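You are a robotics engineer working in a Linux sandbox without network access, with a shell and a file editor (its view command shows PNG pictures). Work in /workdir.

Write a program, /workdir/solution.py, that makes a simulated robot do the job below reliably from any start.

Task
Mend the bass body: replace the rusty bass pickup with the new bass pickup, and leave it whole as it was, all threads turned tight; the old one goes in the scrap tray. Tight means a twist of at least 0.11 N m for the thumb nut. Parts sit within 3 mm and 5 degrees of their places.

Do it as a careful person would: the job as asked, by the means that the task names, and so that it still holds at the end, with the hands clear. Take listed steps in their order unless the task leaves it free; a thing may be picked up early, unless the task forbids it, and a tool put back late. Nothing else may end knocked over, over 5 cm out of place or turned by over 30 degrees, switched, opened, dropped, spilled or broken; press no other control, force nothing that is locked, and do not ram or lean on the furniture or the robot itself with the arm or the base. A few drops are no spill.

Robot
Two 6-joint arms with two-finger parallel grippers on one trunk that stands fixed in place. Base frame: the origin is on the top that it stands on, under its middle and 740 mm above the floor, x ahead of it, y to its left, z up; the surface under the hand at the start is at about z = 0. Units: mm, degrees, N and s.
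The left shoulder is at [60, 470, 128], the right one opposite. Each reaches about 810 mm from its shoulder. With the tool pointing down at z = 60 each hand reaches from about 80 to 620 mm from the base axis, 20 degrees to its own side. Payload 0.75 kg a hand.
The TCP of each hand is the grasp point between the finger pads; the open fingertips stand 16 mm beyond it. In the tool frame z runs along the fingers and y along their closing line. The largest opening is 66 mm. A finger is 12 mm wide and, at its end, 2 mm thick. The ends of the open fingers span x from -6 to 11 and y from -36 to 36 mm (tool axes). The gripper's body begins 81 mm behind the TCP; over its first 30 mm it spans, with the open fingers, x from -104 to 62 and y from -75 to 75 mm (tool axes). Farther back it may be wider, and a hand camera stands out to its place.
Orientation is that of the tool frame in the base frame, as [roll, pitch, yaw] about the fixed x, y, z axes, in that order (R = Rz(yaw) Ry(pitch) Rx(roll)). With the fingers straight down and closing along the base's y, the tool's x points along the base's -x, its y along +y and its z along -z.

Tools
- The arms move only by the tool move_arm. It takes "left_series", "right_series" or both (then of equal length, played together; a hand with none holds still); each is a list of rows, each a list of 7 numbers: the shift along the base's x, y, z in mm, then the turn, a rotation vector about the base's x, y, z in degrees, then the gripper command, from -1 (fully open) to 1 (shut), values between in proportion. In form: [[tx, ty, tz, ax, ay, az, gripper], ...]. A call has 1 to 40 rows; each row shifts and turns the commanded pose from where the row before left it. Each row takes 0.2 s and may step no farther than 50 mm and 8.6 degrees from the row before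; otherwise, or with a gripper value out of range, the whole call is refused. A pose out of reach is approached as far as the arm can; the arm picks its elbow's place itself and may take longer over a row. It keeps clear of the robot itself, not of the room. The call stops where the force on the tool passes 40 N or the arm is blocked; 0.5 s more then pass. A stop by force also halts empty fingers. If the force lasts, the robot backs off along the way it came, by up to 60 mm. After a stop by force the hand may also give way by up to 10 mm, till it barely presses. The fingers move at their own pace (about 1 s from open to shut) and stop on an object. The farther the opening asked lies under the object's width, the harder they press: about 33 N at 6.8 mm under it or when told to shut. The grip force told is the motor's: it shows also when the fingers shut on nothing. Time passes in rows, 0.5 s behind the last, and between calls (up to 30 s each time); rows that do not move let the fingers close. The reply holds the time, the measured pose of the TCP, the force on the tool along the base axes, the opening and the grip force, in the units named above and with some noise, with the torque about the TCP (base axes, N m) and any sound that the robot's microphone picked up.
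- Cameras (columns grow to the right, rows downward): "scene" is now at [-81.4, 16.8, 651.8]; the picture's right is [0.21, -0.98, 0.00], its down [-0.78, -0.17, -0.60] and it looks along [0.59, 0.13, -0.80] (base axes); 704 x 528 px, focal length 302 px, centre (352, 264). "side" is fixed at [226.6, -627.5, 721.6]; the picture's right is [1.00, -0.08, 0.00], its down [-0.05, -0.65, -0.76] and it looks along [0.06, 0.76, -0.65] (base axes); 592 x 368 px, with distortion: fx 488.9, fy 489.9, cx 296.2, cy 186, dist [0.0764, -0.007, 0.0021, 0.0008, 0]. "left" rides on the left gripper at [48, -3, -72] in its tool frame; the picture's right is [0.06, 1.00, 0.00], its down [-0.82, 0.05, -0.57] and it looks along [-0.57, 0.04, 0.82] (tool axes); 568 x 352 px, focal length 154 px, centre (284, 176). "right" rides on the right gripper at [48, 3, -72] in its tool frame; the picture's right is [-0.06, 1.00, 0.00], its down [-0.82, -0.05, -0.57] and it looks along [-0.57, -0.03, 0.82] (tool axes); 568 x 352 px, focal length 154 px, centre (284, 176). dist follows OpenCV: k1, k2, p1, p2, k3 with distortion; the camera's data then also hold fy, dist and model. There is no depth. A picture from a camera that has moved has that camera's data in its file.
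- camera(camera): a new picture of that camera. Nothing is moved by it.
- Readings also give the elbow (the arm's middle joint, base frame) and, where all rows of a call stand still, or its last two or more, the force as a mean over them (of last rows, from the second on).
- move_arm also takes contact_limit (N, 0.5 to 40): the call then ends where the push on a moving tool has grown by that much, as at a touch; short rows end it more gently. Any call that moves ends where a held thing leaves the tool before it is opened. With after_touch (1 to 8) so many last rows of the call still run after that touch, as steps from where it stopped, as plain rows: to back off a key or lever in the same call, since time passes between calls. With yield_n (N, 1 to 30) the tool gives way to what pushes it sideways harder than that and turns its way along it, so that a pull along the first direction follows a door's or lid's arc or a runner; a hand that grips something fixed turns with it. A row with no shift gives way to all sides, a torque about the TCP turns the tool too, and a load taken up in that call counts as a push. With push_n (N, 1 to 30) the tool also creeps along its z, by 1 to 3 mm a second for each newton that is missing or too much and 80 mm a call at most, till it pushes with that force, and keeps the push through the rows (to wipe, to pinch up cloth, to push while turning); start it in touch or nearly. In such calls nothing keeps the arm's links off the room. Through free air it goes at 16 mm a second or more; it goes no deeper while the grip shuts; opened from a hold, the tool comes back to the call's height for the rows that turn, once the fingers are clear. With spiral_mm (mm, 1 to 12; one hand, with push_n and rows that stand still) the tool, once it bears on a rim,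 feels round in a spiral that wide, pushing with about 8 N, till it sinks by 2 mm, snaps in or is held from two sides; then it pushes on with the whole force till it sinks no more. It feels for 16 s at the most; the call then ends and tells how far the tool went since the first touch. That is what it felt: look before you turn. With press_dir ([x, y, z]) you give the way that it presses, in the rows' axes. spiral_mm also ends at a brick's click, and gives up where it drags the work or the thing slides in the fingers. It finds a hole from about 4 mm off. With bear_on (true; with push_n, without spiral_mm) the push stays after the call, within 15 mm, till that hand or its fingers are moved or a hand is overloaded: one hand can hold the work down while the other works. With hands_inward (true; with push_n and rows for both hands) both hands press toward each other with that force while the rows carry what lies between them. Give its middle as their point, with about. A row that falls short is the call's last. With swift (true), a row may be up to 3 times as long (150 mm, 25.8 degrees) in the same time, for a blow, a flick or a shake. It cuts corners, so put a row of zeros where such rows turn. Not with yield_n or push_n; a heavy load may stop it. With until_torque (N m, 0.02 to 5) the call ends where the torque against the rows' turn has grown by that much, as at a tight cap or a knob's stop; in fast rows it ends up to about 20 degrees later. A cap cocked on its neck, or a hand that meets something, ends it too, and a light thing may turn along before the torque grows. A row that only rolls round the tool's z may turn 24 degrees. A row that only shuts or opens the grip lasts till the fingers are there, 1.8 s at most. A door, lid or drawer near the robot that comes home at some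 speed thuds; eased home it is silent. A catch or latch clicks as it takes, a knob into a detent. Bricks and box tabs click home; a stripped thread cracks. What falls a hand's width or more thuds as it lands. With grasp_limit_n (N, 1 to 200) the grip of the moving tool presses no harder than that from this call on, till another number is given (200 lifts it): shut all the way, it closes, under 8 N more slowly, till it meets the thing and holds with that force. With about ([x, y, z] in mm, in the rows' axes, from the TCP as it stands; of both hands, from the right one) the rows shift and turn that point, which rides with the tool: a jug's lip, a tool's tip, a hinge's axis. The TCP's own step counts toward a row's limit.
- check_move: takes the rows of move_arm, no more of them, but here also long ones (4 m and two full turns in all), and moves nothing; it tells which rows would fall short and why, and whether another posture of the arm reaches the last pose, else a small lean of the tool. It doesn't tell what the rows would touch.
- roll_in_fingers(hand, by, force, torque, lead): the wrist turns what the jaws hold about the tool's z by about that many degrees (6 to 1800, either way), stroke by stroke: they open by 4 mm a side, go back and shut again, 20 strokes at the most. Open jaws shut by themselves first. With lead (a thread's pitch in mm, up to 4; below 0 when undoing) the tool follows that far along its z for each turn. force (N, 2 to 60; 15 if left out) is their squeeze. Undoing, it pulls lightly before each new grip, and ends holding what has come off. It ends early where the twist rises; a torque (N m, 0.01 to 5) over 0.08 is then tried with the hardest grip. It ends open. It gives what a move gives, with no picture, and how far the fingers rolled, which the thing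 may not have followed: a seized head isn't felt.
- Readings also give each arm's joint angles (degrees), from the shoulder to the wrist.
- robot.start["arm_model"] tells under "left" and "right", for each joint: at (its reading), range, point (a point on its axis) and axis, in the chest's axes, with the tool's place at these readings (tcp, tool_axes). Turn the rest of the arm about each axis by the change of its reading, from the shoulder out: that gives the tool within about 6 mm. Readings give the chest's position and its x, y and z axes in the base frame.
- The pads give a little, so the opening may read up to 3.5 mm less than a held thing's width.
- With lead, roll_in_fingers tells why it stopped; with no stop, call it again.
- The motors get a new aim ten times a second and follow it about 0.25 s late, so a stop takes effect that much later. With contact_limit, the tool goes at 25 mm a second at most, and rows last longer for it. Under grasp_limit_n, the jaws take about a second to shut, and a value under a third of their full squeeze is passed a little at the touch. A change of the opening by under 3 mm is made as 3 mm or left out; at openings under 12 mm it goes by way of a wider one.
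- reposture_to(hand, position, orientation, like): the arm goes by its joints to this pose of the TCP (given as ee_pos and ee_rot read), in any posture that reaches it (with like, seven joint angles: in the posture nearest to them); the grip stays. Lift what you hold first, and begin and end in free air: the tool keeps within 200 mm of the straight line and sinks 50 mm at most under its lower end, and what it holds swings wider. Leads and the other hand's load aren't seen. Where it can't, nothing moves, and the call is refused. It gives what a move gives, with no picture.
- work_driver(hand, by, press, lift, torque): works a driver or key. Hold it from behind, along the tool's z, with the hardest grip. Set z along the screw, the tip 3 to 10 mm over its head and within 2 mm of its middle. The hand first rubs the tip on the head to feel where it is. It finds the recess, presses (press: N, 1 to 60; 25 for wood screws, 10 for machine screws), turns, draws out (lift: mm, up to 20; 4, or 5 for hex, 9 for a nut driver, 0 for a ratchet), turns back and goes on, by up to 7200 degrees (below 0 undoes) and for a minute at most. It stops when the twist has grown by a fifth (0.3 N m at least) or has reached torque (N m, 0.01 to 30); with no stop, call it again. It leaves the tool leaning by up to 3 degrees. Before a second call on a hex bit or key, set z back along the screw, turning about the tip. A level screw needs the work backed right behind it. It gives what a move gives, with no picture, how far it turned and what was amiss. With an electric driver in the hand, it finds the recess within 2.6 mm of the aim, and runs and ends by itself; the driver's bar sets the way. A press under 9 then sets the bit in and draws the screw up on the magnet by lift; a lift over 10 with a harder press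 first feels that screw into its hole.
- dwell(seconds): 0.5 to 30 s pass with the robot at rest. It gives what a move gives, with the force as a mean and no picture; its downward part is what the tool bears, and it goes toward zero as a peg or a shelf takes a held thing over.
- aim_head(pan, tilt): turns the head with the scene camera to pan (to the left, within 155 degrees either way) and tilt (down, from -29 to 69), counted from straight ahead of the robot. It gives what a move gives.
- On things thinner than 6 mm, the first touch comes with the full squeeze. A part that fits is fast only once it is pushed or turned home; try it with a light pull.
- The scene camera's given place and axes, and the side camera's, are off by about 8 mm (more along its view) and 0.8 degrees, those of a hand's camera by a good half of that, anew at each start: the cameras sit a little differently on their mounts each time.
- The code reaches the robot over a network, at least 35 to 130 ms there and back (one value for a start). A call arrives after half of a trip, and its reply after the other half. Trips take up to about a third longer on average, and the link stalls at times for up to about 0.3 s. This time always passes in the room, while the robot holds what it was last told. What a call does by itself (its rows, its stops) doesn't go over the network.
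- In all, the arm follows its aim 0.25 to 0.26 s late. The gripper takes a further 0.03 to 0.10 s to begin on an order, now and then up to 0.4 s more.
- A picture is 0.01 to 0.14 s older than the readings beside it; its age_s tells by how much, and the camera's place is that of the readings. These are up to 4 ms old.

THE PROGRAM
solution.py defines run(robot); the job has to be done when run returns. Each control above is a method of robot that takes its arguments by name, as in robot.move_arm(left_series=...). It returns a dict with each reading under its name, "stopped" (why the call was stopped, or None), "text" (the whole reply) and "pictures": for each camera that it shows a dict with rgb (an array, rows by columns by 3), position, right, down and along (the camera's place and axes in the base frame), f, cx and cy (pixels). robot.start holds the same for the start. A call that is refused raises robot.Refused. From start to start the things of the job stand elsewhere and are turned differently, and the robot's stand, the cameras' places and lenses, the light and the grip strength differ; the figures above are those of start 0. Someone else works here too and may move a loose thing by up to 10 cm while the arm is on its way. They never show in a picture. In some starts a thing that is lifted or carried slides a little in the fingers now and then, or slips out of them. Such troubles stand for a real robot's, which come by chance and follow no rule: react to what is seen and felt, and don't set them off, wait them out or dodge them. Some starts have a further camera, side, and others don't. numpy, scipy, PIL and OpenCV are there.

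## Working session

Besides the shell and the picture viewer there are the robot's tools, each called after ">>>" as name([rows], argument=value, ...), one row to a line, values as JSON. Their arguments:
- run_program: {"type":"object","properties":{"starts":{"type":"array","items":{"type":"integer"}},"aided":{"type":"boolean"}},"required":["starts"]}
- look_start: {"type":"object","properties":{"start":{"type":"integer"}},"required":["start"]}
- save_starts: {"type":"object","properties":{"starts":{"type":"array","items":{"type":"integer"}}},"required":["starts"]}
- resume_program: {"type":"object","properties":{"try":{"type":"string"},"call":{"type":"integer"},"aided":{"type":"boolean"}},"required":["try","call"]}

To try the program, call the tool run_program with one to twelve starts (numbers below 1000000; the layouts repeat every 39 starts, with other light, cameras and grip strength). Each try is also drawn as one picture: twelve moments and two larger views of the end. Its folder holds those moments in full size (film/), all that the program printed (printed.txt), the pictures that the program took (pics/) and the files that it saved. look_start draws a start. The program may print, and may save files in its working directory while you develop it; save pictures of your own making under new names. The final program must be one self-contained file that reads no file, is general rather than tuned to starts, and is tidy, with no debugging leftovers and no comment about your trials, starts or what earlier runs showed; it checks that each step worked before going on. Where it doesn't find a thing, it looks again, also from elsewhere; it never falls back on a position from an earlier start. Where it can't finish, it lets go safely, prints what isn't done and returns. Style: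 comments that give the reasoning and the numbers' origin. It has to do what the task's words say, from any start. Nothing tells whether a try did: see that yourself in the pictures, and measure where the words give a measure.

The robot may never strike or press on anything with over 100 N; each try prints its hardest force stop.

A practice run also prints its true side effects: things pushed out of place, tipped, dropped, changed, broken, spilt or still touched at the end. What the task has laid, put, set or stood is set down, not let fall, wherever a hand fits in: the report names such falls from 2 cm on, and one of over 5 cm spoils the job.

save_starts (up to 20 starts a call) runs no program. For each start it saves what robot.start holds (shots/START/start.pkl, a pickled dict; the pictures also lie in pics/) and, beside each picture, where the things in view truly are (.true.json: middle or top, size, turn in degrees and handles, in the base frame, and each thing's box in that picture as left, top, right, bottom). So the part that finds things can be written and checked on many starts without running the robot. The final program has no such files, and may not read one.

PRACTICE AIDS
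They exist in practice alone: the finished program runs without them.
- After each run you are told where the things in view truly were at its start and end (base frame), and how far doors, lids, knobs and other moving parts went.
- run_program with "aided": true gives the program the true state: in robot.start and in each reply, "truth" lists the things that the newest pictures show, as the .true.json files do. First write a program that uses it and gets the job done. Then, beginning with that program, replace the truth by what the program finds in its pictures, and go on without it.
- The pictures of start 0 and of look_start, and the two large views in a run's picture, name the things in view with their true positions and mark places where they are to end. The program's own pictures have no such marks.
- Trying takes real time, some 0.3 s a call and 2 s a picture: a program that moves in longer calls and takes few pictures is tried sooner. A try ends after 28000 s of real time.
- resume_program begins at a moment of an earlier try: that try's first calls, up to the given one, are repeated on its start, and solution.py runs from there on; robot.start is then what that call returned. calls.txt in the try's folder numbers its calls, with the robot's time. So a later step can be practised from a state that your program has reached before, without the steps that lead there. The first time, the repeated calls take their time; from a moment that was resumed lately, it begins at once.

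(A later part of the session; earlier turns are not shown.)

```bash
cd /workdir; cat src/40_arm.py
```

```text
# --------------------------------------------------------------------------
# An arm: what it reads, where it truly is, and how to bring it somewhere
# --------------------------------------------------------------------------

JOINTS = [0, 1, 3, 4, 5, 6]     # the third of the seven listed joints doesn't move
# Measured by stepping the arm to and fro, in degrees from shoulder to wrist: how far a joint's
# aim must lead before friction lets it go. Each joint also wanders by about WANDER.
STICK = np.array([0.15, 0.7, 0.3, 0.05, 0.08, 0.1])
WANDER = 0.2
GIVE = np.array([0.19] * 3 + [0.8] * 3)   # degrees a joint yields to 1 N m
SHOULDER, ELBOW, ROLL = 1, 2, 5


class Arm:
    def __init__(self, cell, name):
        self.cell, self.name = cell, name
        start = cell.robot.start
        model, chest = start["arm_model"][name], at(*start["chest position"])
        chest[:3, :3] = np.transpose(start["chest axes"])
        self.q0, self.limits = np.array(model["at"])[JOINTS], np.array(model["range"])[JOINTS]
        self.points = carry(chest, np.array(model["point"])[JOINTS])
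        self.axes = unit(np.array(model["axis"])[JOINTS] @ chest[:3, :3].T)
        tool = at(*model["tcp"])
        tool[:3, :3] = Rot.from_matrix(np.transpose(model["tool_axes"])).as_matrix()
        self.tool0 = chest @ tool
        self.shoulder = self.points[1]
        self.offsets = np.zeros(6)      # true joint angles minus read ones
        self.rest_error = np.zeros(6)   # what the last picture showed beyond these offsets
        self.sag = np.zeros(6)          # a joint's aim minus its angle, friction aside
        self.side = np.zeros(6)         # the way that each joint last went
        self.fresh = True               # the sag is yet to be learnt, or in doubt
        self.opening, self.mount, self.has_looked = WIDEST, None, False
        self.take(start)
        self.handed = np.sign(self.slopes[5, ROLL])
        self.aim = DOWN.copy()          # the commanded pose, which the rows step on from
        self.aim[:3, 3] = self.read[:3, 3]

    def forward(self, q):
        """The tool's pose at these joint angles, and its change per degree of each joint."""
        T, axes, points = np.eye(4), [], []
        for axis, point, angle in zip(self.axes, self.points, q - self.q0):
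            axes.append(T[:3, :3] @ axis)
            points.append(carry(T, point))
            turn = twist([0, 0, 0, *(axis * angle)])
            turn[:3, 3] = point - turn[:3, :3] @ point
            T = T @ turn
        T = T @ self.tool0
        return T, np.vstack([np.radians(np.cross(axes, T[:3, 3] - points)).T, np.transpose(axes)])

    def inverse(self, pose, q):
        for _ in range(40):
            T, slopes = self.forward(q)
            step = np.linalg.solve(slopes.T @ slopes + 1e-3 * np.eye(6), slopes.T @ apart(pose, T))
            q = q + step / max(1.0, np.abs(step).max() / 15)
            q[:ROLL] = np.clip(q[:ROLL], *self.limits[:ROLL].T)
            if np.abs(step).max() < 1e-3:
                break
        q[ROLL] = wrap(q[ROLL])
        return q

    def take(self, reply):
        """Take in the readings of a reply."""
        self.read = at(*reply[self.name + "_ee_pos"])
        self.read[:3, :3] = Rot.from_euler("xyz", reply[self.name + "_ee_rot"], degrees=True).as_matrix()
        # The pose is read more finely than the joint angles are.
        self.q = self.inverse(self.read, np.array(reply[self.name + "_joint angles"])[JOINTS])
        self.gap = reply[self.name + "_finger_gap"]
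        self.force = np.array(reply[self.name + "_ft_force"])
        self.torque = reply[self.name + "_wrist_torque"][2]
        self.reckon()

    def reckon(self):
        self.modelled, self.slopes = self.forward(self.q + self.offsets)
        self.pose = nudged(self.modelled, self.rest_error)

    def joints_for(self, target):
        """The joint readings at which the tool truly is at `target`."""
        return self.inverse(nudged(target, -self.rest_error), self.q + self.offsets) - self.offsets

    def reaches(self, target):
        """A nearly straight arm can't correct its height, so 22 degrees of elbow are kept."""
        q = self.joints_for(target)
        miss = apart(nudged(self.forward(q + self.offsets)[0], self.rest_error), target)
        return norm(miss) < 0.5 and q[ELBOW] > 22 and abs(q[ROLL]) < 170

    def leaned(self, target, axis=None):
        """`target`, with the fingers leaning outward about their tips as far as the reach needs."""
        best = np.cross(unit((target[:3, 3] - self.shoulder) * [1, 1, 0]), [0, 0, 1])
        axis = best if axis is None else axis * np.sign(axis @ best)
        for lean in range(0, 46, 3):
            pose = nudged(target @ at(z=TIP), np.r_[0, 0, 0, lean * axis]) @ at(z=-TIP)
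            if self.reaches(pose):
                return pose
        return target

    def play(self, path, **options):
        """Play a row for each aim in `path`; returns whether a stop that `options` ask for ended it."""
        grip = float(np.clip(1 - 2 * self.opening / WIDEST, -1, 1))
        for first in range(0, len(path), 40):
            aims = [self.aim] + path[first:first + 40]
            rows = [[*map(float, apart(b, a)), grip] for a, b in zip(aims, aims[1:])]
            reply = self.cell.call("move_arm", **{self.name + "_series": rows}, **options)
            self.aim = aims[-1]
            if "commanded pose is now" in reply["text"]:
                self.aim_in_place()
            thing = self.load
            if thing and self.gap < thing.width - 5:
                self.cell.lose(thing)
                raise Mishap(f"the {thing.name} slipped out of the fingers")
            if reply["stopped"]:
                if not options:
                    raise Mishap(f"the {self.name} arm {reply['stopped']}")
                return True
        return False

    def aim_in_place(self):
        """After a stop, the robot aims the arm so that it stays where it is."""
        self.aim, self.fresh = self.forward(self.q + self.sag)[0], True

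    def line(self, start, end, pace):
        """Aims along a straight line, `pace` mm apart, with the wrist kept off its roll stops."""
        roll = self.inverse(end, self.q)[ROLL] - self.inverse(start, self.q)[ROLL]
        roll *= np.sign(self.slopes[3:, ROLL] @ self.pose[:3, 2])
        way = apart(end @ at(yaw=-roll), start)
        turn = norm(way[3:] + roll * start[:3, 2])
        n = int(max(norm(way[:3]) / pace, turn / min(7.5, pace / 2))) + 1
        return [nudged(start, way * s) @ at(yaw=roll * s) for s in np.arange(1, n + 1) / n]

    def move(self, q, side, pace):
        """Bring the joints to the readings q in free air, each from its `side`, and learn their sag."""
        aim = self.forward(q + self.sag + STICK * side)[0]
        self.play(self.line(self.aim, aim, pace) + [aim] * 2)
        # Once the sag is known, half of a miss is taken up; the other half is as likely the wander.
        self.sag = np.clip(self.sag + (1 if self.fresh else 0.5) * (q - self.q), -4, 4)
        self.side, self.fresh = side, False

    def go(self, target, pace=25.0):
        if not self.reaches(target):
            raise Mishap(f"the {self.name} arm doesn't reach {target[:3, 3].round()}")
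        q = self.joints_for(target)
        self.move(q, np.where(np.abs(q - self.q) > WANDER, np.sign(q - self.q), self.side), pace)

    def rise(self, height, pace=8.0):
        self.go(self.leaned(at(z=height) @ self.pose), pace)

    def aim_at(self, aim, pace=2.0, **options):
        return self.play(self.line(self.aim, aim, pace) + [aim] * 2, **options)

    def dip(self, depth):
        """Lower the tool by the shoulder alone, which keeps it steadiest sideways."""
        q = self.inverse(self.aim, self.q)
        q[SHOULDER] += -depth / self.slopes[2, SHOULDER] + STICK[SHOULDER] * (1 - self.side[SHOULDER])
        self.side[SHOULDER] = 1
        self.aim_at(self.forward(q)[0])

    def touch_down(self, drop):
        """Dip by `drop`, and on until something bears the tool; friction alone reads up to 5 N."""
        self.dip(drop)
        for _ in range(8):
            before = self.tips
            if self.force[2] > 10:
                return
            self.dip(2)
            if self.force[2] > 6 and self.tips > before - 1:
                return
        raise Mishap(f"the {self.name} hand finds no ground")

    def before_dip(self, target, depth):
        """The pose from which a dip of `depth` ends at `target`."""
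        return nudged(target, self.slopes[:, SHOULDER] * depth / self.slopes[2, SHOULDER])

    def bear(self, force, **options):
        """Press straight down with this force (pull, below 0); a free tool goes about 1 mm for 1 N."""
        torques = -force * np.degrees(self.slopes[2]) / 1000
        self.side = np.sign(torques.round(1))
        return self.aim_at(self.forward(self.q + self.sag + STICK * self.side + GIVE * torques)[0], 3, **options)

    def comes_up(self):
        """Whether what the jaws hold follows a pull of 8 N. From 13 N on, the whole bass would."""
        start = self.tips
        for pull in (2, 4, 5, 6, 8, 10):
            self.bear(-pull)
            if self.force[2] < -8:
                break
            if self.tips > start + 5:
                return True
        self.bear(0)
        return False

    def feel(self):
        """Let the robot feel round for the hole; 3 mm is twice what the hand misses its aim by."""
        self.play([self.aim] * 3, push_n=6, spiral_mm=3, press_dir=[0, 0, -1])
        self.aim_in_place()

    @property
    def wound(self):
        """The wrist's roll, counted anticlockwise as seen from above (the arms are mirror images)."""
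        return self.q[ROLL] * self.handed

    def wind(self, to, pace=22.0, **options):
        """Turn the wrist alone until it is wound so far."""
        return self.roll(to - self.wound, pace, **options)

    def roll(self, by, pace=22.0, **options):
        n = int(abs(by) / pace) + 1
        path = [self.aim @ at(yaw=-by * s) for s in np.arange(1, n + 1) / n]
        return self.play(path + path[-1:], **options)

    def settle(self, target, sideways=1.0, upward=1.5, lean=2.0, turn=1.5, about=TIP, slack=0.0):
        """Edge the tool to within these bounds of `target`, taken at `about` mm along the fingers.

        The shoulder sticks the most, so it is left where it is, at the cost of a little lean.
        Where a dip follows, the tool may be `slack` higher or lower along the dip's way.
        """
        weight = 1 / np.array([sideways, sideways, upward, lean, lean, turn])
        for _ in range(12):
            slopes = self.slopes.copy()
            slopes[:3] += np.radians(np.cross(slopes[3:].T, self.pose[:3, 2] * about)).T
            error = apart(target @ at(z=about), self.pose @ at(z=about))
            error -= slopes[:, SHOULDER] / slopes[2, SHOULDER] * np.clip(error[2], -slack, slack)
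            if max(map(norm, np.split(error * weight, [2, 3, 5]))) < 1:
                return
            free = np.arange(6) != SHOULDER
            step = np.zeros(6)
            step[free] = np.linalg.lstsq(slopes[:, free] * weight[:, None], error * weight, rcond=None)[0]
            if np.abs((error - slopes @ step) * weight).max() > 0.7:
                step = np.linalg.solve(slopes, error)
            side = np.where(np.abs(step) > 0.04, np.sign(step), self.side) * (step != 0)
            self.move(self.q + step, side, 4)

    def jaws(self, opening):
        rows = 3 + int(abs(self.gap - opening) / 12)    # 66 mm take a second, and start late
        self.opening = opening
        self.play([self.aim] * rows)

    @property
    def load(self):
        return next((thing for thing in self.cell.things if thing.on is self), None)

    @property
    def tips(self):
        """The fingertips' height."""
        return (self.pose @ at(z=TIP))[2, 3]

    @property
    def lowest(self):
        return self.load.pose[2, 3] if self.load else self.tips

    def picture(self):
        picture = self.cell.picture(self.name)
        picture.pose = self.pose @ self.mount
        for side in (1, -1):
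            shade = (np.array(FINGER_SHADE) + [0, self.gap / 2, 0]) * [1, side, 1]
            cv2.fillPoly(picture.masked, [picture.project(carry(self.pose, shade)).round().astype(np.int32)], 1)
        picture.masked = cv2.dilate(picture.masked, np.ones((5, 5), np.uint8))
        return picture
```

```bash
cd /workdir; cat src/50_cell.py
```

```text
# --------------------------------------------------------------------------
# The cell: where the arms and the things are, as far as the pictures tell
# --------------------------------------------------------------------------

class Cell:
    def __init__(self, robot):
        self.robot, self.heard = robot, ""
        self.body = body = Thing("bass body", BODY, BASS_SIGN)
        self.tray = Thing("scrap tray", TRAY, TRAY_SIGN)
        # The fingertips stay 2 to 5 mm above whatever a part stands on or in.
        self.guard = Thing("pickguard", GUARD, GUARD_SIGN, at(*REST, 5, 90), 11, at(z=BODY_TOP))
        self.knob = Thing("volume knob", KNOB, KNOB_SIGN, at(z=5), 20,
                          at(*SHAFT, GUARD_TOP), (body, at(*KNOB_BAY, BODY_TOP)))
        self.nuts = [Thing("thumb nut", NUT, NUT_SIGN, at(z=4), 17, at(*stud, GUARD_TOP), (body, at(*bay, BODY_TOP)))
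                     for stud, bay in zip(STUDS, NUT_BAYS)]
        self.old = Thing("rusty pickup", PICKUP, OLD_SIGN, at(z=16), 33)
        self.good = Thing("sound pickup", PICKUP + POLES, NEW_SIGN, at(z=16), 33)
        self.new = Thing("new pickup", PICKUP + POLES, NEW_SIGN, at(z=16), 33)
        self.all = [body, self.tray, self.guard, self.knob, *self.nuts, self.old, self.good, self.new]
        self.arms = self.left, self.right = Arm(self, "left"), Arm(self, "right")
        # The variances of both arms' joint offsets (degrees), and of the body's x, y and yaw.
        self.doubt = np.diag(np.r_[[1.2, 1, 1.5, 3, 2, 4] * 2, 12, 12, 4] ** 2.0)

    @property
    def things(self):
        """The things that have been found."""
        return [thing for thing in self.all if thing.local is not None]

    def call(self, control, **arguments):
        try:
            reply = getattr(self.robot, control)(**arguments)
        except self.robot.Refused as refusal:
            raise Mishap(f"{control} was refused: {refusal}") from refusal
        self.heard += " ".join(line for line in reply["text"].splitlines() if line.startswith("heard"))
        for arm in self.arms:
            arm.take(reply)
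        return reply

    def picture(self, camera):
        return Picture(self.robot.camera(camera=camera)["pictures"][camera])

    def overview(self, xy):
        """Turn the head toward a place on the table, and take its picture."""
        eye = self.robot.start["pictures"]["scene"]["position"]
        x, y = np.subtract(xy, eye[:2])
        pan, tilt = np.degrees([np.arctan2(y, x), np.arctan2(eye[2], np.hypot(x, y))])
        self.call("aim_head", pan=float(pan), tilt=float(min(tilt, 66)))
        return self.picture("scene")

    def ground(self, pose):
        """What lies under a pose, and its height there."""
        def within(thing, xy, size):
            return (np.abs(carry(inv(thing.pose), pose[:3, 3])[:2] - xy) < np.divide(size, 2)).all()

        def over(thing):
            return thing.prisms[0].distance(carry(inv(thing.pose), pose[:3, 3])) <= 0

        if within(self.body, POCKET, (60, 62)):
            return self.body, POCKET_FLOOR
        if over(self.body):
            return self.body, GUARD_TOP if self.guard.seated and over(self.guard) else BODY_TOP
        if self.tray in self.things and within(self.tray, (0, 0), (104, 124)):
            return self.tray, TRAY_FLOOR
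        return None, 0.0

    def seat_of(self, thing):
        return self.body.pose @ thing.seat

    def seat(self, thing, height=None):
        """Note that a part is in its seat; a nut may stand at any height on its stud."""
        thing.put(level(self.seat_of(thing), height or thing.seat[2, 3]), self.body, True)

    def lose(self, thing):
        """Note that a part has left the fingers: it has stayed in its seat, or else fallen straight down."""
        if thing.seated:
            self.seat(thing, np.clip(thing.pose[2, 3], thing.seat[2, 3], thing.seat[2, 3] + 5))
        else:
            support, height = self.ground(thing.pose)
            thing.put(level(thing.pose, height), support)

    def look(self, arm):
        """Take a picture with a hand's camera, and learn from the bass in it where that hand is."""
        picture, away = arm.picture(), aside(arm.pose, self.body.pose)
        if away > 240:      # from so far, too little of the bass shows to be trusted
            return picture
        fixed = [self.body] + [thing for thing in self.things if thing.seated and thing.on is self.body]

        def fit(sigma, reaches):
            # A true fit lays 0.6 to 0.95 of the marks on edges. A held pickguard shades the body and
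            # lends it false edges.
            hand = picture.pose @ inv(arm.mount)
            motion, hits = picture.fit_things(fixed, self.things, hand, sigma, reaches)
            picture.sure = share(hits) > (0.72 if arm.load is self.guard else 0.55) and hits.sum() > 50
            if picture.sure:
                self.learn(arm, inv(motion) @ hand)
            return hits

        hits = fit([3, 3, 3, 1, 1, 1], (6, 4, 2, 2)) if arm.has_looked else np.zeros(200)
        if not picture.sure and len(hits) > 100 and share(hits) < (0.35 if arm.load else 0.55):
            # Much of the bass should show and doesn't: it has been moved, or the hand is read far off.
            rough = [8, 8, 8, 3, 3, 4], (20, 14, 9, 6, 4, 2, 2)
            if arm.has_looked:
                self.doubt[12:, 12:] += np.diag([20, 20, 5]) ** 2
            fit(*rough)
            if not picture.sure:
                pose = picture.search(BASS_SIGN, self.body.pose[:2, 3], 0, 130)[0][1]
                picture.pose = self.body.pose @ inv(pose) @ picture.pose
                fit(*rough)
            picture.amiss = not picture.sure and share(hits) < 0.35
        picture.pose = arm.pose @ arm.mount
        return picture

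    def learn(self, arm, seen):
        """Share out how far a hand is seen from where it was reckoned (a Kalman filter).

        The joint offsets explain a hand's error to about 1.5 mm and 0.4 degrees. What is left
        over is kept too, since it holds as long as the hand stays nearby.
        """
        on_body, first = inv(self.body.pose) @ seen, 6 * self.arms.index(arm)
        x, y = seen[:2, 3] - self.body.pose[:2, 3]
        H = np.zeros((6, 15))
        H[:, first:first + 6] = arm.slopes
        H[[0, 1, 0, 1, 5], [12, 13, 14, 14, 14]] = -1, -1, y, -x, -1
        self.doubt += np.diag(np.r_[[0.02] * 12, 0.5, 0.5, 0.15] ** 2)     # the body slides as it is worked on
        gain = self.doubt @ H.T @ inv(H @ self.doubt @ H.T + np.diag([1.5, 1.5, 2, 0.5, 0.5, 0.3]) ** 2)
        change = gain @ apart(seen, arm.modelled)
        self.doubt -= gain @ H @ self.doubt
        self.body.local = nudged(self.body.pose, [*change[12:14], 0, 0, 0, change[14]])
        for each, part in zip(self.arms, (change[:6], change[6:12])):
            each.offsets += part
            each.reckon()
        arm.rest_error, arm.has_looked = apart(self.body.pose @ on_body, arm.modelled), True
        arm.reckon()

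    def refit(self, thing, picture, least=0.55):
        """Correct a thing's pose by its outline; the share of it that fits, or 0 and no change."""
        reaches = 8, 5, 3, 2, 2
        if thing.on in self.arms:
            # Between the jaws it can only slide, and swing about their closing line.
            pivot = thing.on.pose @ at(z=TIP)
            sigma = [0.7, 0.3, 3, 0, 0, 0] if thing.round else [4, 0.5, 3, 1, 5, 0.7]
        elif thing is self.tray:
            pivot, sigma, reaches, least = thing.pose, [10, 10, 3, 1, 1, 5], (22, 14, *reaches), 0.7
        else:
            # Small round parts tell nothing of their depth. For the others, height and tilt take up
            # the camera's error.
            pivot = thing.pose
            sigma = [4, 4, 0.3, 0, 0, 0] if thing.round else [5, 5, 3, 1.5, 1.5, 5]
        motion, hits = picture.fit_things([thing], self.things, pivot, sigma, reaches)
        pose = motion @ thing.pose
        if share(hits) < least or hits.sum() < 13 or abs(pose[2, 3] - thing.pose[2, 3]) > 12:
            return 0.0
        thing.put(pose, thing.on, thing.seated)
        return share(hits)

    def candidates(self, thing, picture, centre, half):
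        """Poses in which `thing` may lie within `half` of `centre`, the likeliest first."""
        held = [arm.load for arm in self.arms if arm.load]
        others = [t for t in self.things if t not in (thing, self.body, self.guard, self.tray, *held)]
        others, found = [] if thing in (self.tray, self.guard) else others, []
        for floor in (0.0,) if thing is self.tray else (0.0, POCKET_FLOOR, BODY_TOP):
            for score, pose in picture.search(thing.sign, centre, floor, half, held):
                support, height = self.ground(pose)
                height *= support is not thing
                taken = any(aside(pose, t.pose) < min(thing.sign.radius, t.sign.radius, 22) + 8 for t in others)
                # True parts score 0.5 to 0.9, in the head's coarse pictures from 0.4.
                if score > 0.35 and abs(height - floor) < 5 and not taken:
                    found.append((score - self.distrust(thing, pose), level(pose, height)))
        return [pose for _, pose in sorted(found, key=lambda item: -item[0])]

    def distrust(self, thing, pose):
        return 0.15 * sum(aside(pose, lead) < 15 for lead in thing.false_leads)

    def spot(self, thing, picture, centre, half=130):
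        """Search a hand's picture for a loose thing, and take the place where its outline fits best."""
        last = thing.pose if thing in self.things else None
        poses = self.candidates(thing, picture, centre, half)[:3]
        if thing is self.tray:      # with its far half hidden, its sides are easily mixed up
            poses += [pose @ at(yaw=90) for pose in poses[:1]]
        fits = [(0.5, thing.on, thing.local)]
        for pose in poses + [last] * (last is not None):
            thing.put(pose, None if thing is self.tray else self.ground(pose)[0])
            fit = self.refit(thing, picture) - self.distrust(thing, thing.pose)
            # Of fits that are nearly as good, the one near its last place wins.
            stayed = last is not None and aside(thing.pose, last) < 15
            fits.append((fit + 0.15 * stayed, thing.on, thing.local))
        fit, thing.on, thing.local = max(fits, key=lambda item: item[0])
        return fit > 0.5
```

```bash
cd /workdir; cat src/60_job.py
```

```text
# --------------------------------------------------------------------------
# Handling: finding, taking, carrying, putting down and fitting in
# --------------------------------------------------------------------------

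# The highest thing on the bass, the knob, ends at 63, and a long move may sag by 13 mm.
CLEAR = 78.0
BENCH = (330, 0)    # the middle of the space that both arms reach


class Hands(Cell):
    def hand_at(self, pose, tips):
        return level(pose, tips + TIP) @ DOWN

    def travel(self, arm, target):
        """Take the hand to a pose above everything."""
        if arm.lowest < CLEAR - 5:
            arm.rise(CLEAR + 5 - arm.lowest)
        arm.go(arm.leaned(target), 12 if arm.load else 25)

    def withdraw(self, arm):
        """Out of the other hand's way, and out of the head's view of the bass."""
        self.travel(arm, self.hand_at(at(250, 0.6 * arm.shoulder[1]), 100 if arm.load else 180))

    def oversee(self, arm):
        """To where the hand's camera sees all of the bass."""
        self.travel(arm, self.hand_at(self.body.pose @ at(20, 0.05 * arm.shoulder[1]), 100 if arm.load else 140))

    def handiest(self, arm, poses, grip):
        """Of poses that are as good as each other, the one that leaves the wrist the most roll."""
        return min(poses, key=lambda pose: abs(arm.joints_for(pose @ grip)[ROLL]))

    def find_body(self, scene):
        """Take the bass from a picture of the head, where it scores 0.5 or so if it shows."""
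        score, pose = scene.search(BASS_SIGN, BENCH, 0, 300)[0]
        if score > 0.3:
            self.body.local = pose
            self.doubt[12:, 12:] += np.diag([12, 12, 4]) ** 2
        return score > 0.3

    def look_at_bass(self, arm):
        """Look, and where the bass doesn't show as it should, search for it anew."""
        picture = self.look(arm)
        if not picture.amiss:
            return picture
        self.withdraw(arm)
        self.find_body(self.overview(BENCH))
        self.oversee(arm)
        self.look(arm)
        raise Mishap("the bass body wasn't where it was last seen")

    def places_to_look(self, thing, arm):
        """Where it was last, then what the head sees, then all the table within the arm's reach."""
        if thing in self.things:
            last, half = thing.pose, 160
            yield last
        else:
            last, half = at(300, 0.6 * arm.shoulder[1]), 330
        # The arm hides part of the table from the head, so the head looks twice.
        order = 1 if aside(last, self.body.pose) > 200 else -1
        for step_aside in (self.oversee, self.withdraw)[::order]:
            step_aside(arm)
            yield from self.candidates(thing, self.overview(last[:2, 3]), last[:2, 3], half)[:2]
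        stations = [at(x, y * np.sign(arm.shoulder[1])) for x in (160, 310, 460) for y in (-170, 0, 170, 320, 470)]
        yield from sorted(stations, key=lambda station: aside(station, last))

    def find(self, thing, arm):
        """Find a loose thing with a hand's camera, which sees best on its own side of the fingers."""
        for place in self.places_to_look(thing, arm):
            view = arm.leaned(self.hand_at(at(place[0, 3] + 15, place[1, 3]), CLEAR + 17))
            if arm.reaches(view):
                self.travel(arm, view)
                if self.spot(thing, self.look(arm), place[:2, 3]):
                    return
        raise Trouble(f"the {thing.name} is nowhere to be seen")

    def grip_for(self, thing, arm, wound):
        """The tool's pose in the thing's frame. A thing that looks the same when turned is counted as turned."""
        grip = thing.hold @ at(z=TIP) @ DOWN
        if thing.round:
            thing.put(at(*thing.pose[:3, 3], yaw_of(self.body.pose)), thing.on, thing.seated)
            if wound is not None:
                thing.local = thing.local @ at(yaw=wound - arm.joints_for(thing.pose @ grip)[ROLL] * arm.handed)
        elif thing is not self.guard and not thing.seated:
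            thing.put(self.handiest(arm, [thing.pose, thing.pose @ at(yaw=180)], grip), thing.on)
        # If the arm has to lean to lift the thing, it leans about the closing line from the start.
        lifted = level(thing.pose, CLEAR)
        return inv(lifted) @ arm.leaned(lifted @ grip, (lifted @ grip)[:3, 1])

    def take(self, thing, arm, wound=None):
        """Shut the jaws on a thing. A nut is taken with the wrist `wound` so far, ready for a stroke."""
        if thing.on is arm:
            return
        arm.opening = thing.width + 16
        if not thing.seated:
            self.find(thing, arm)
        grip, above = self.grip_for(thing, arm, wound), thing.height - thing.hold[2, 3] + 10

        def check(needed):
            picture = self.look_at_bass(arm) if thing.on is self.body else self.look(arm)
            if not thing.seated and not self.refit(thing, picture, 0.45) and needed:
                thing.false_leads.append(thing.pose)
                raise Mishap(f"the {thing.name} is no longer where it was seen")

        if aside(thing.pose @ grip, arm.pose) > 25:
            self.travel(arm, at(z=max(above, CLEAR + 5 - (thing.pose @ thing.hold)[2, 3])) @ thing.pose @ grip)
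            check(False)
        for _ in range(4):
            arm.go(at(z=above) @ thing.pose @ grip, 10)
            check(True)
            # The open jaws clear the thing by 8 mm; half of that must be left before they go down.
            if aside(at(z=above) @ thing.pose @ grip, arm.pose) < 4:
                break
        else:
            raise Mishap(f"the hand doesn't come to rest over the {thing.name}")
        arm.go(at(z=1) @ thing.pose @ grip, 5)
        check(not thing.round)      # between the fingers, a small part lies in deep shade
        arm.settle(thing.pose @ grip)
        arm.jaws(0)
        if abs(arm.gap - thing.width) > 3.5:
            thing.seated = False
            raise Mishap(f"the jaws missed the {thing.name}")
        if thing is self.new and thing.on is None:
            thing.bay = None, level(thing.pose, 0)
        thing.put(thing.pose, arm, thing.seated)
        thing.local = at(y=-(thing.local @ thing.hold)[1, 3]) @ thing.local     # the jaws centre it
        if thing.round and not thing.seated and aside(thing.pose, self.seat_of(thing)) < 6:
            thing.seated = not arm.comes_up()       # it may be fast after all

    def let_go(self, thing, support, seated=False):
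        arm = thing.on
        thing.put(thing.pose, support, seated)
        arm.jaws(thing.width + 16)
        arm.rise(thing.height - thing.hold[2, 3] + 10)

    def bring(self, thing, goal):
        """Lift a held thing and carry it level until it is over `goal`."""
        arm, height = thing.on, CLEAR
        if thing.round and min(aside(thing.pose, self.body.pose @ end) for end in (thing.seat, thing.bay[1])) < 15:
            # Between its seat and its bay, nothing is higher than its own stud or shaft.
            height = 10 + (SHAFT_TOP if thing is self.knob else STUD_TOP)
        thing.seated = False
        for _ in range(3):
            if thing.pose[2, 3] < height - 4:
                arm.go(arm.leaned(level(thing.pose, height) @ inv(thing.local)), 5)
        arm.go(arm.leaned(level(goal, height) @ inv(thing.local)), 12)

    def lower(self, thing, goal):
        """Stand a held thing on `goal`. The last 9 mm go by feel, as it may have slid down in the fingers."""
        arm = thing.on
        arm.go(arm.leaned(arm.before_dip(goal @ inv(thing.local), 9)), 5)
        arm.touch_down(thing.pose[2, 3] - goal[2, 3] - 2)

    def lay(self, thing, support, goal):
        self.lower(thing, goal)
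        self.let_go(thing, support)
        thing.put(level(thing.pose, goal[2, 3]), support)

    def put_by(self, thing):
        """Carry a held part to its bay and leave it there."""
        support, place = thing.bay

        def goal():
            return at(*carry(support.pose, place[:3, 3]), yaw_of(thing.pose)) if support else place

        self.bring(thing, goal())
        if support:
            self.refit(thing, self.look_at_bass(thing.on))
        self.lay(thing, support, goal())

    def fit_in(self, thing, place, rim, slack, **bounds):
        """Lower a held thing past a rim, until it is within `slack` of `place` on the body.

        It goes down with a few newtons, and feels round only where it is held up. Feeling round
        in a hole drags the body about, so after a search twice the slack is allowed.
        """
        arm, depth = thing.on, place[2, 3]

        def target():
            return arm.before_dip(level(self.body.pose @ place, rim) @ inv(thing.local), 4)

        arm.go(at(z=4) @ target(), 5)
        self.refit(thing, self.look(arm))
        arm.settle(target(), 0.8, 1.2, about=thing.local[2, 3], slack=2, **bounds)
        arm.dip(thing.pose[2, 3] - rim + 3)
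        searches = 0
        while thing.pose[2, 3] > depth + slack:
            before = thing.pose[2, 3]
            arm.bear(5)
            if thing.pose[2, 3] > max(before - 1.2, depth + slack):
                if searches and thing.pose[2, 3] < depth + 2 * slack:
                    return
                if searches == 2:
                    self.misfit(thing)
                arm.feel()
                searches += 1

    def misfit(self, thing):
        """A part that twice won't go in may sit askew in the fingers, so it is put by and taken anew."""
        thing.misfits += 1
        if thing.misfits % 2 == 0 and thing.bay:
            self.put_by(thing)
        raise Mishap(f"the {thing.name} didn't go in")

    def leave_seated(self, thing):
        """Let go of a part that has been fitted in, and see that it is within 2.5 mm and degrees of its seat."""
        arm = thing.on
        self.let_go(thing, self.body)
        thing.local = thing.seat
        fit = self.refit(thing, self.look(arm))
        if not fit or max(map(norm, np.split(apart(thing.local, thing.seat), 2))) > 2.5:
            raise Mishap(f"the {thing.name} doesn't sit in its place")
        self.seat(thing)

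    def attempt(self, arm, step, *arguments):
        """Do a step, and begin it again from what is then seen and felt if it goes amiss."""
        for _ in range(8):
            try:
                return step(*arguments)
            except Mishap as mishap:
                print(f"{mishap}; trying again")
                self.back_off(arm)
        raise Trouble("it went amiss eight times")

    def back_off(self, arm):
        try:
            if arm.load and arm.load.seated:
                self.lose(arm.load)
            if not arm.load:
                arm.jaws(min(max(arm.gap + 10, 32), WIDEST))
            if arm.lowest < CLEAR:
                arm.rise(min(CLEAR + 5 - arm.lowest, 30), 5)
        except Mishap as mishap:
            print(mishap)

    def free_hand(self, arm):
        """Set down whatever the hand still holds, and take the hand away."""
        self.back_off(arm)
        thing = arm.load
        if thing and thing.bay:
            self.put_by(thing)
        elif thing:
            support, height = self.ground(thing.pose)
            self.lay(thing, support, level(thing.pose, height))
        self.withdraw(arm)


# --------------------------------------------------------------------------
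# The job
# --------------------------------------------------------------------------

STROKE = 162.0      # the wrist rolls 170 degrees either way


class Job(Hands):
    def nearer(self, thing):
        return min(self.arms, key=lambda arm: norm(self.seat_of(thing)[:3, 3] - arm.shoulder))

    def other(self, arm):
        return self.arms[arm is self.left]

    def survey(self):
        for arm in self.arms:
            picture = Picture(self.robot.start["pictures"][arm.name])
            for _ in range(4):
                arm.mount = find_mount(picture, arm.read, arm.gap)
                if arm.mount is not None:
                    break
                arm.go(at(x=-30) @ arm.pose @ at(yaw=25))       # the fingers need a lighter ground
                picture = self.picture(arm.name)
            else:
                raise Trouble(f"the {arm.name} camera doesn't show its fingers")
        scene = Picture(self.robot.start["pictures"]["scene"])
        for _ in range(3):
            if self.find_body(scene) and self.size_up():
                return
            for arm in self.arms:
                self.withdraw(arm)
            scene = self.overview(BENCH)
        raise Trouble("the bass body is nowhere to be seen")

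    def size_up(self):
        """Look at the bass with both hands, and tell the rusty pickup from the sound one."""
        for thing in (self.guard, self.knob, *self.nuts):
            self.seat(thing)
        for arm in self.arms[::-1]:
            self.withdraw(self.other(arm))
            self.oversee(arm)
            picture = self.look(arm)
            if not picture.sure:
                return False

        def rust(seat):
            top = picture.from_above((self.body.pose @ seat)[:2, 3], PICKUP_TOP, 12, 2)[1]
            return np.mean(np.log(top[..., 0] + 10) - np.log(top[..., 2] + 10))

        self.good.seat, self.old.seat = sorted((at(*cavity, CAVITY_FLOOR) for cavity in CAVITIES), key=rust)
        self.new.seat = self.old.seat
        self.seat(self.good)
        self.seat(self.old)
        return True

    def knob_off(self, arm):
        self.take(self.knob, arm)
        if self.knob.seated:
            self.pull_knob(arm, self.other(arm))
        self.put_by(self.knob)

    def pull_knob(self, arm, helper):
        """The pull would lift the body, so the other hand holds it down, leaning out of the way."""
        def post(tips):
            return self.body.pose @ at(-62, -35, tips) @ twist([0, 0, 0, 30, 0, 0]) @ DOWN @ at(z=-TIP)

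        helper.opening = 0
        self.travel(helper, post(100))
        try:
            self.look(helper)
            helper.go(post(GUARD_TOP + 8), 8)
            self.look(helper)
            helper.dip(helper.tips - GUARD_TOP + 2)
            start = arm.tips
            for pull in range(8, 36, 4):
                if pull % 8 == 0:
                    helper.bear(16 + pull / 2)
                arm.bear(-pull)
                # A knob that has come off rises with no more than the joints' friction.
                if arm.tips > start + 5 and arm.force[2] > -11:
                    break
            else:
                arm.bear(0)
                raise Mishap("the volume knob didn't come off")
            self.knob.seated = False
            arm.go(level(self.knob.pose, SHAFT_TOP + 10) @ inv(self.knob.local), 5)
        finally:
            helper.go(post(100), 10)
            self.withdraw(helper)

    def nut_off(self, nut, arm):
        """Undo a nut stroke by stroke; a light pull after each lifts it as soon as it is free."""
        for _ in range(14):     # its 6.4 turns of thread take 8 strokes
            self.take(nut, arm, -STROKE if nut.seated else None)
            if not nut.seated:
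                return self.put_by(nut)
            height = nut.pose[2, 3] + PITCH * (STROKE - arm.wound) / 360
            arm.bear(0)
            arm.wind(STROKE)
            if arm.comes_up():
                nut.seated = False
                arm.rise(STUD_TOP + 10 - nut.pose[2, 3], 5)
                arm.wind(0)
            else:
                self.end_stroke(nut, min(height, THREAD_TOP), -STROKE)
        raise Trouble("a thumb nut doesn't come off")

    def end_stroke(self, nut, height, wound):
        """Let go of a nut on its stud, and wind the wrist back above it."""
        arm = nut.on
        self.let_go(nut, self.body, True)
        self.seat(nut, height)
        arm.wind(wound)

    def free_spot(self):
        """A bare piece of table for the pickguard, near the body and on the right arm's side, if there is one."""
        points, colours, seen = self.overview((150, -200)).from_above((150, -200), 0, 320, 4)
        soft = cv2.GaussianBlur(np.log(colours + 10), (0, 0), 1)
        edges = np.hypot(*np.gradient(soft, axis=(0, 1))).max(-1) > 0.05
        room = np.zeros((81, 81), np.float32)
        turned = curve(GUARD_LINE, 80) @ self.body.pose[:2, :2].T
        cv2.fillPoly(room, [np.int32(turned / 4 + 40.5)], 1)
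        clutter = cv2.filter2D(np.float32(edges | ~seen), -1, cv2.dilate(room, np.ones((7, 7))))
        way = norm(points[..., :2] - self.body.pose[:2, 3], axis=2)
        cost = np.where((np.abs(points[..., :2] - (150, -200)) < 150).all(-1), clutter + 0.1 * way, np.inf)
        cell = np.unravel_index(cost.argmin(), cost.shape)
        return at(*points[cell][:2], 0, yaw_of(self.body.pose)), clutter[cell] < 40

    def guard_off(self, arm):
        guard = self.guard
        self.take(guard, arm)
        spot, bare = self.free_spot()
        self.bring(guard, spot)
        if bare:
            # It rests on the table but stays in the hand, which keeps its place in the fingers known.
            guard.bay = None, spot
            self.lower(guard, spot)
            arm.bear(1)

    def scrap(self, arm):
        old, tray = self.old, self.tray

        def goal():
            options = [level(tray.pose, TRAY_FLOOR) @ at(yaw=yaw) for yaw in (90, -90)]
            return self.handiest(arm, options, inv(old.local))

        def tray_stays():
            before = tray.pose
            if not self.refit(tray, self.look(arm)):
                self.find(tray, arm)
            return aside(before, tray.pose) < 10 and aside(old.pose, tray.pose) < 25

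        if tray not in self.things:
            self.find(tray, arm)
        if old.on is not tray:
            self.take(old, arm)
            for _ in range(4):
                self.bring(old, goal())
                if tray_stays():
                    break
            else:
                raise Mishap("the scrap tray doesn't stay under the hand")
            self.lay(old, tray, goal())
        old.put(old.pose, None)
        self.find(tray, arm)
        old.put(old.pose, self.ground(old.pose)[0])
        if old.on is not tray:
            raise Mishap("the rusty pickup isn't in the scrap tray")

    def new_in(self, arm):
        new = self.new
        self.take(new, arm)
        self.bring(new, self.seat_of(new))
        self.refit(new, self.look_at_bass(arm))
        # Half a degree moves its ends by 0.4 mm.
        self.fit_in(new, new.seat, BODY_TOP, 3, lean=1.2, turn=0.6)
        arm.bear(4)
        self.leave_seated(new)

    def guard_on(self, arm):
        guard = self.guard
        self.take(guard, arm)
        # The guard hides the body from the hand's camera, so the hand first looks from beside it.
        self.bring(guard, self.body.pose @ at(x=-110))
        self.refit(guard, self.look_at_bass(arm))
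        self.bring(guard, self.body.pose)
        self.fit_in(guard, guard.seat, SHAFT_TOP, 2.5, lean=0.8, turn=0.4)
        arm.bear(3)
        self.leave_seated(guard)

    def nut_on(self, nut, arm):
        if not nut.seated:
            self.take(nut, arm)
        if not nut.seated:
            self.start_thread(nut, arm)
        for _ in range(14):
            self.take(nut, arm, STROKE)
            height = max(nut.pose[2, 3] - PITCH * (STROKE + arm.wound) / 360, GUARD_TOP)
            arm.bear(1)
            felt = arm.wind(-STROKE, 12, until_torque=0.1) and self.tighten(arm)
            if felt:
                self.let_go(nut, self.body, True)
                self.seat(nut, height)
                if height > GUARD_TOP + 2:      # tight with three strokes still to go: it sits crooked
                    self.nut_off(nut, arm)
                    raise Mishap("a thumb nut bound before it was down")
                self.seat(nut)
                return print(f"thumb nut tightened with {felt:.2f} N m")
            arm.bear(0)
            self.end_stroke(nut, height, STROKE)
        raise Trouble("a thumb nut doesn't get tight")

    def start_thread(self, nut, arm):
        """Set a held nut on its stud and give it one stroke, after which it must bear a pull."""
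        self.bring(nut, at(*self.seat_of(nut)[:3, 3], yaw_of(nut.pose)))
        arm.wind(STROKE)
        self.refit(nut, self.look_at_bass(arm))
        self.fit_in(nut, at(*nut.seat[:2, 3], THREAD_TOP, yaw_of(inv(self.body.pose) @ nut.pose)), STUD_TOP, 1.3, turn=4)
        arm.bear(5)
        nut.seated = True
        arm.wind(-STROKE)
        if arm.comes_up():
            nut.seated = False
            self.misfit(nut)
        self.end_stroke(nut, THREAD_TOP - PITCH * 2 * STROKE / 360, STROKE)

    def tighten(self, arm):
        """Turn on in small steps until the twist is twice the 0.11 N m asked for; None if it isn't.

        The twist grows by 0.0125 N m a degree, its reading is off by up to 0.06, and the fingers
        slip at about 0.4. The jaws must open with the twist still on, or they would undo it.
        """
        felt = [0.0]
        while len(felt) < 16 and arm.wound > -STROKE - 2:
            arm.roll(-4)
            felt.append(arm.torque)
            if np.mean(felt[-2:]) > 0.24 or (len(felt) > 6 and np.mean(felt[-5:]) > 0.18):
                return np.mean(felt[-2:])
        return None

    def knob_on(self, arm):
        knob = self.knob
        if not knob.seated:
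            self.take(knob, arm)
            if knob.seated:     # it bore a pull, so it is home
                return self.let_go(knob, self.body, True)
            self.heard = ""
            self.bring(knob, self.seat_of(knob))
            self.refit(knob, self.look_at_bass(arm))
            # It slips on freely but for the last 2 mm. A hard push before that would tip it over.
            self.fit_in(knob, at(z=2) @ knob.seat, SHAFT_TOP - 1, 3)
            knob.seated = True
            for push in range(8, 32, 4):
                if "snap" in self.heard or arm.tips < GUARD_TOP + 2:
                    break
                arm.bear(push)
            arm.bear(2)
            self.let_go(knob, self.body, True)
            self.seat(knob)
        if "snap" not in self.heard:
            self.press_knob(arm)

    def press_knob(self, arm):
        """If the knob slid in the fingers before it snapped home, the shut fingertips press on its top."""
        top = GUARD_TOP + 22
        self.travel(arm, self.hand_at(self.knob.pose, top + 15))
        arm.jaws(0)
        self.look_at_bass(arm)
        arm.settle(arm.before_dip(self.hand_at(self.knob.pose, top) @ at(x=-2.5), 5), slack=2)
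        arm.touch_down(arm.tips - top)
        for push in range(12, 40, 3):
            if "snap" in self.heard or abs(arm.tips - top) > 4:
                break
            arm.bear(push)
        arm.rise(15)
        if "snap" not in self.heard:
            self.knob.seated = False
            raise Mishap("the volume knob didn't snap home")

    def steps(self):
        """The steps in their order: what each is called, what does it, and with what; the arm comes last."""
        return [("take the volume knob off", self.knob_off, self.nearer(self.knob)),
                *[("take a thumb nut off", self.nut_off, nut, self.nearer(nut)) for nut in self.nuts],
                ("lift the pickguard off", self.guard_off, self.right),
                ("put the rusty pickup in the scrap tray", self.scrap, self.left),
                ("put the new pickup in", self.new_in, self.left),
                ("put the pickguard back", self.guard_on, self.right),
                *[("screw a thumb nut tight", self.nut_on, nut, self.nearer(nut)) for nut in self.nuts[::-1]],
                ("press the volume knob on", self.knob_on, self.nearer(self.knob))]

    def work(self):
        while self.to_do:
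            _, step, *arguments = self.to_do[0]
            other = self.other(arguments[-1])
            if not other.load and aside(other.pose, self.body.pose) < 230:
                self.attempt(other, self.withdraw, other)
            self.attempt(arguments[-1], step, *arguments)
            self.to_do.pop(0)


def run(robot):
    job = Job(robot)
    job.to_do = [("change the pickup",)]
    try:
        job.survey()
        job.to_do = job.steps()
        job.work()
        print("The bass has its new pickup and is whole again.")
    except Exception as trouble:    # whatever it is, nothing may be left hanging in a hand
        print(f"Stopped: {trouble}. Not done: " + "; ".join(step[0] for step in job.to_do))
    for arm in job.arms:
        try:
            job.attempt(arm, job.free_hand, arm)
        except Trouble:
            print(f"The {arm.name} hand couldn't be taken clear.")
```

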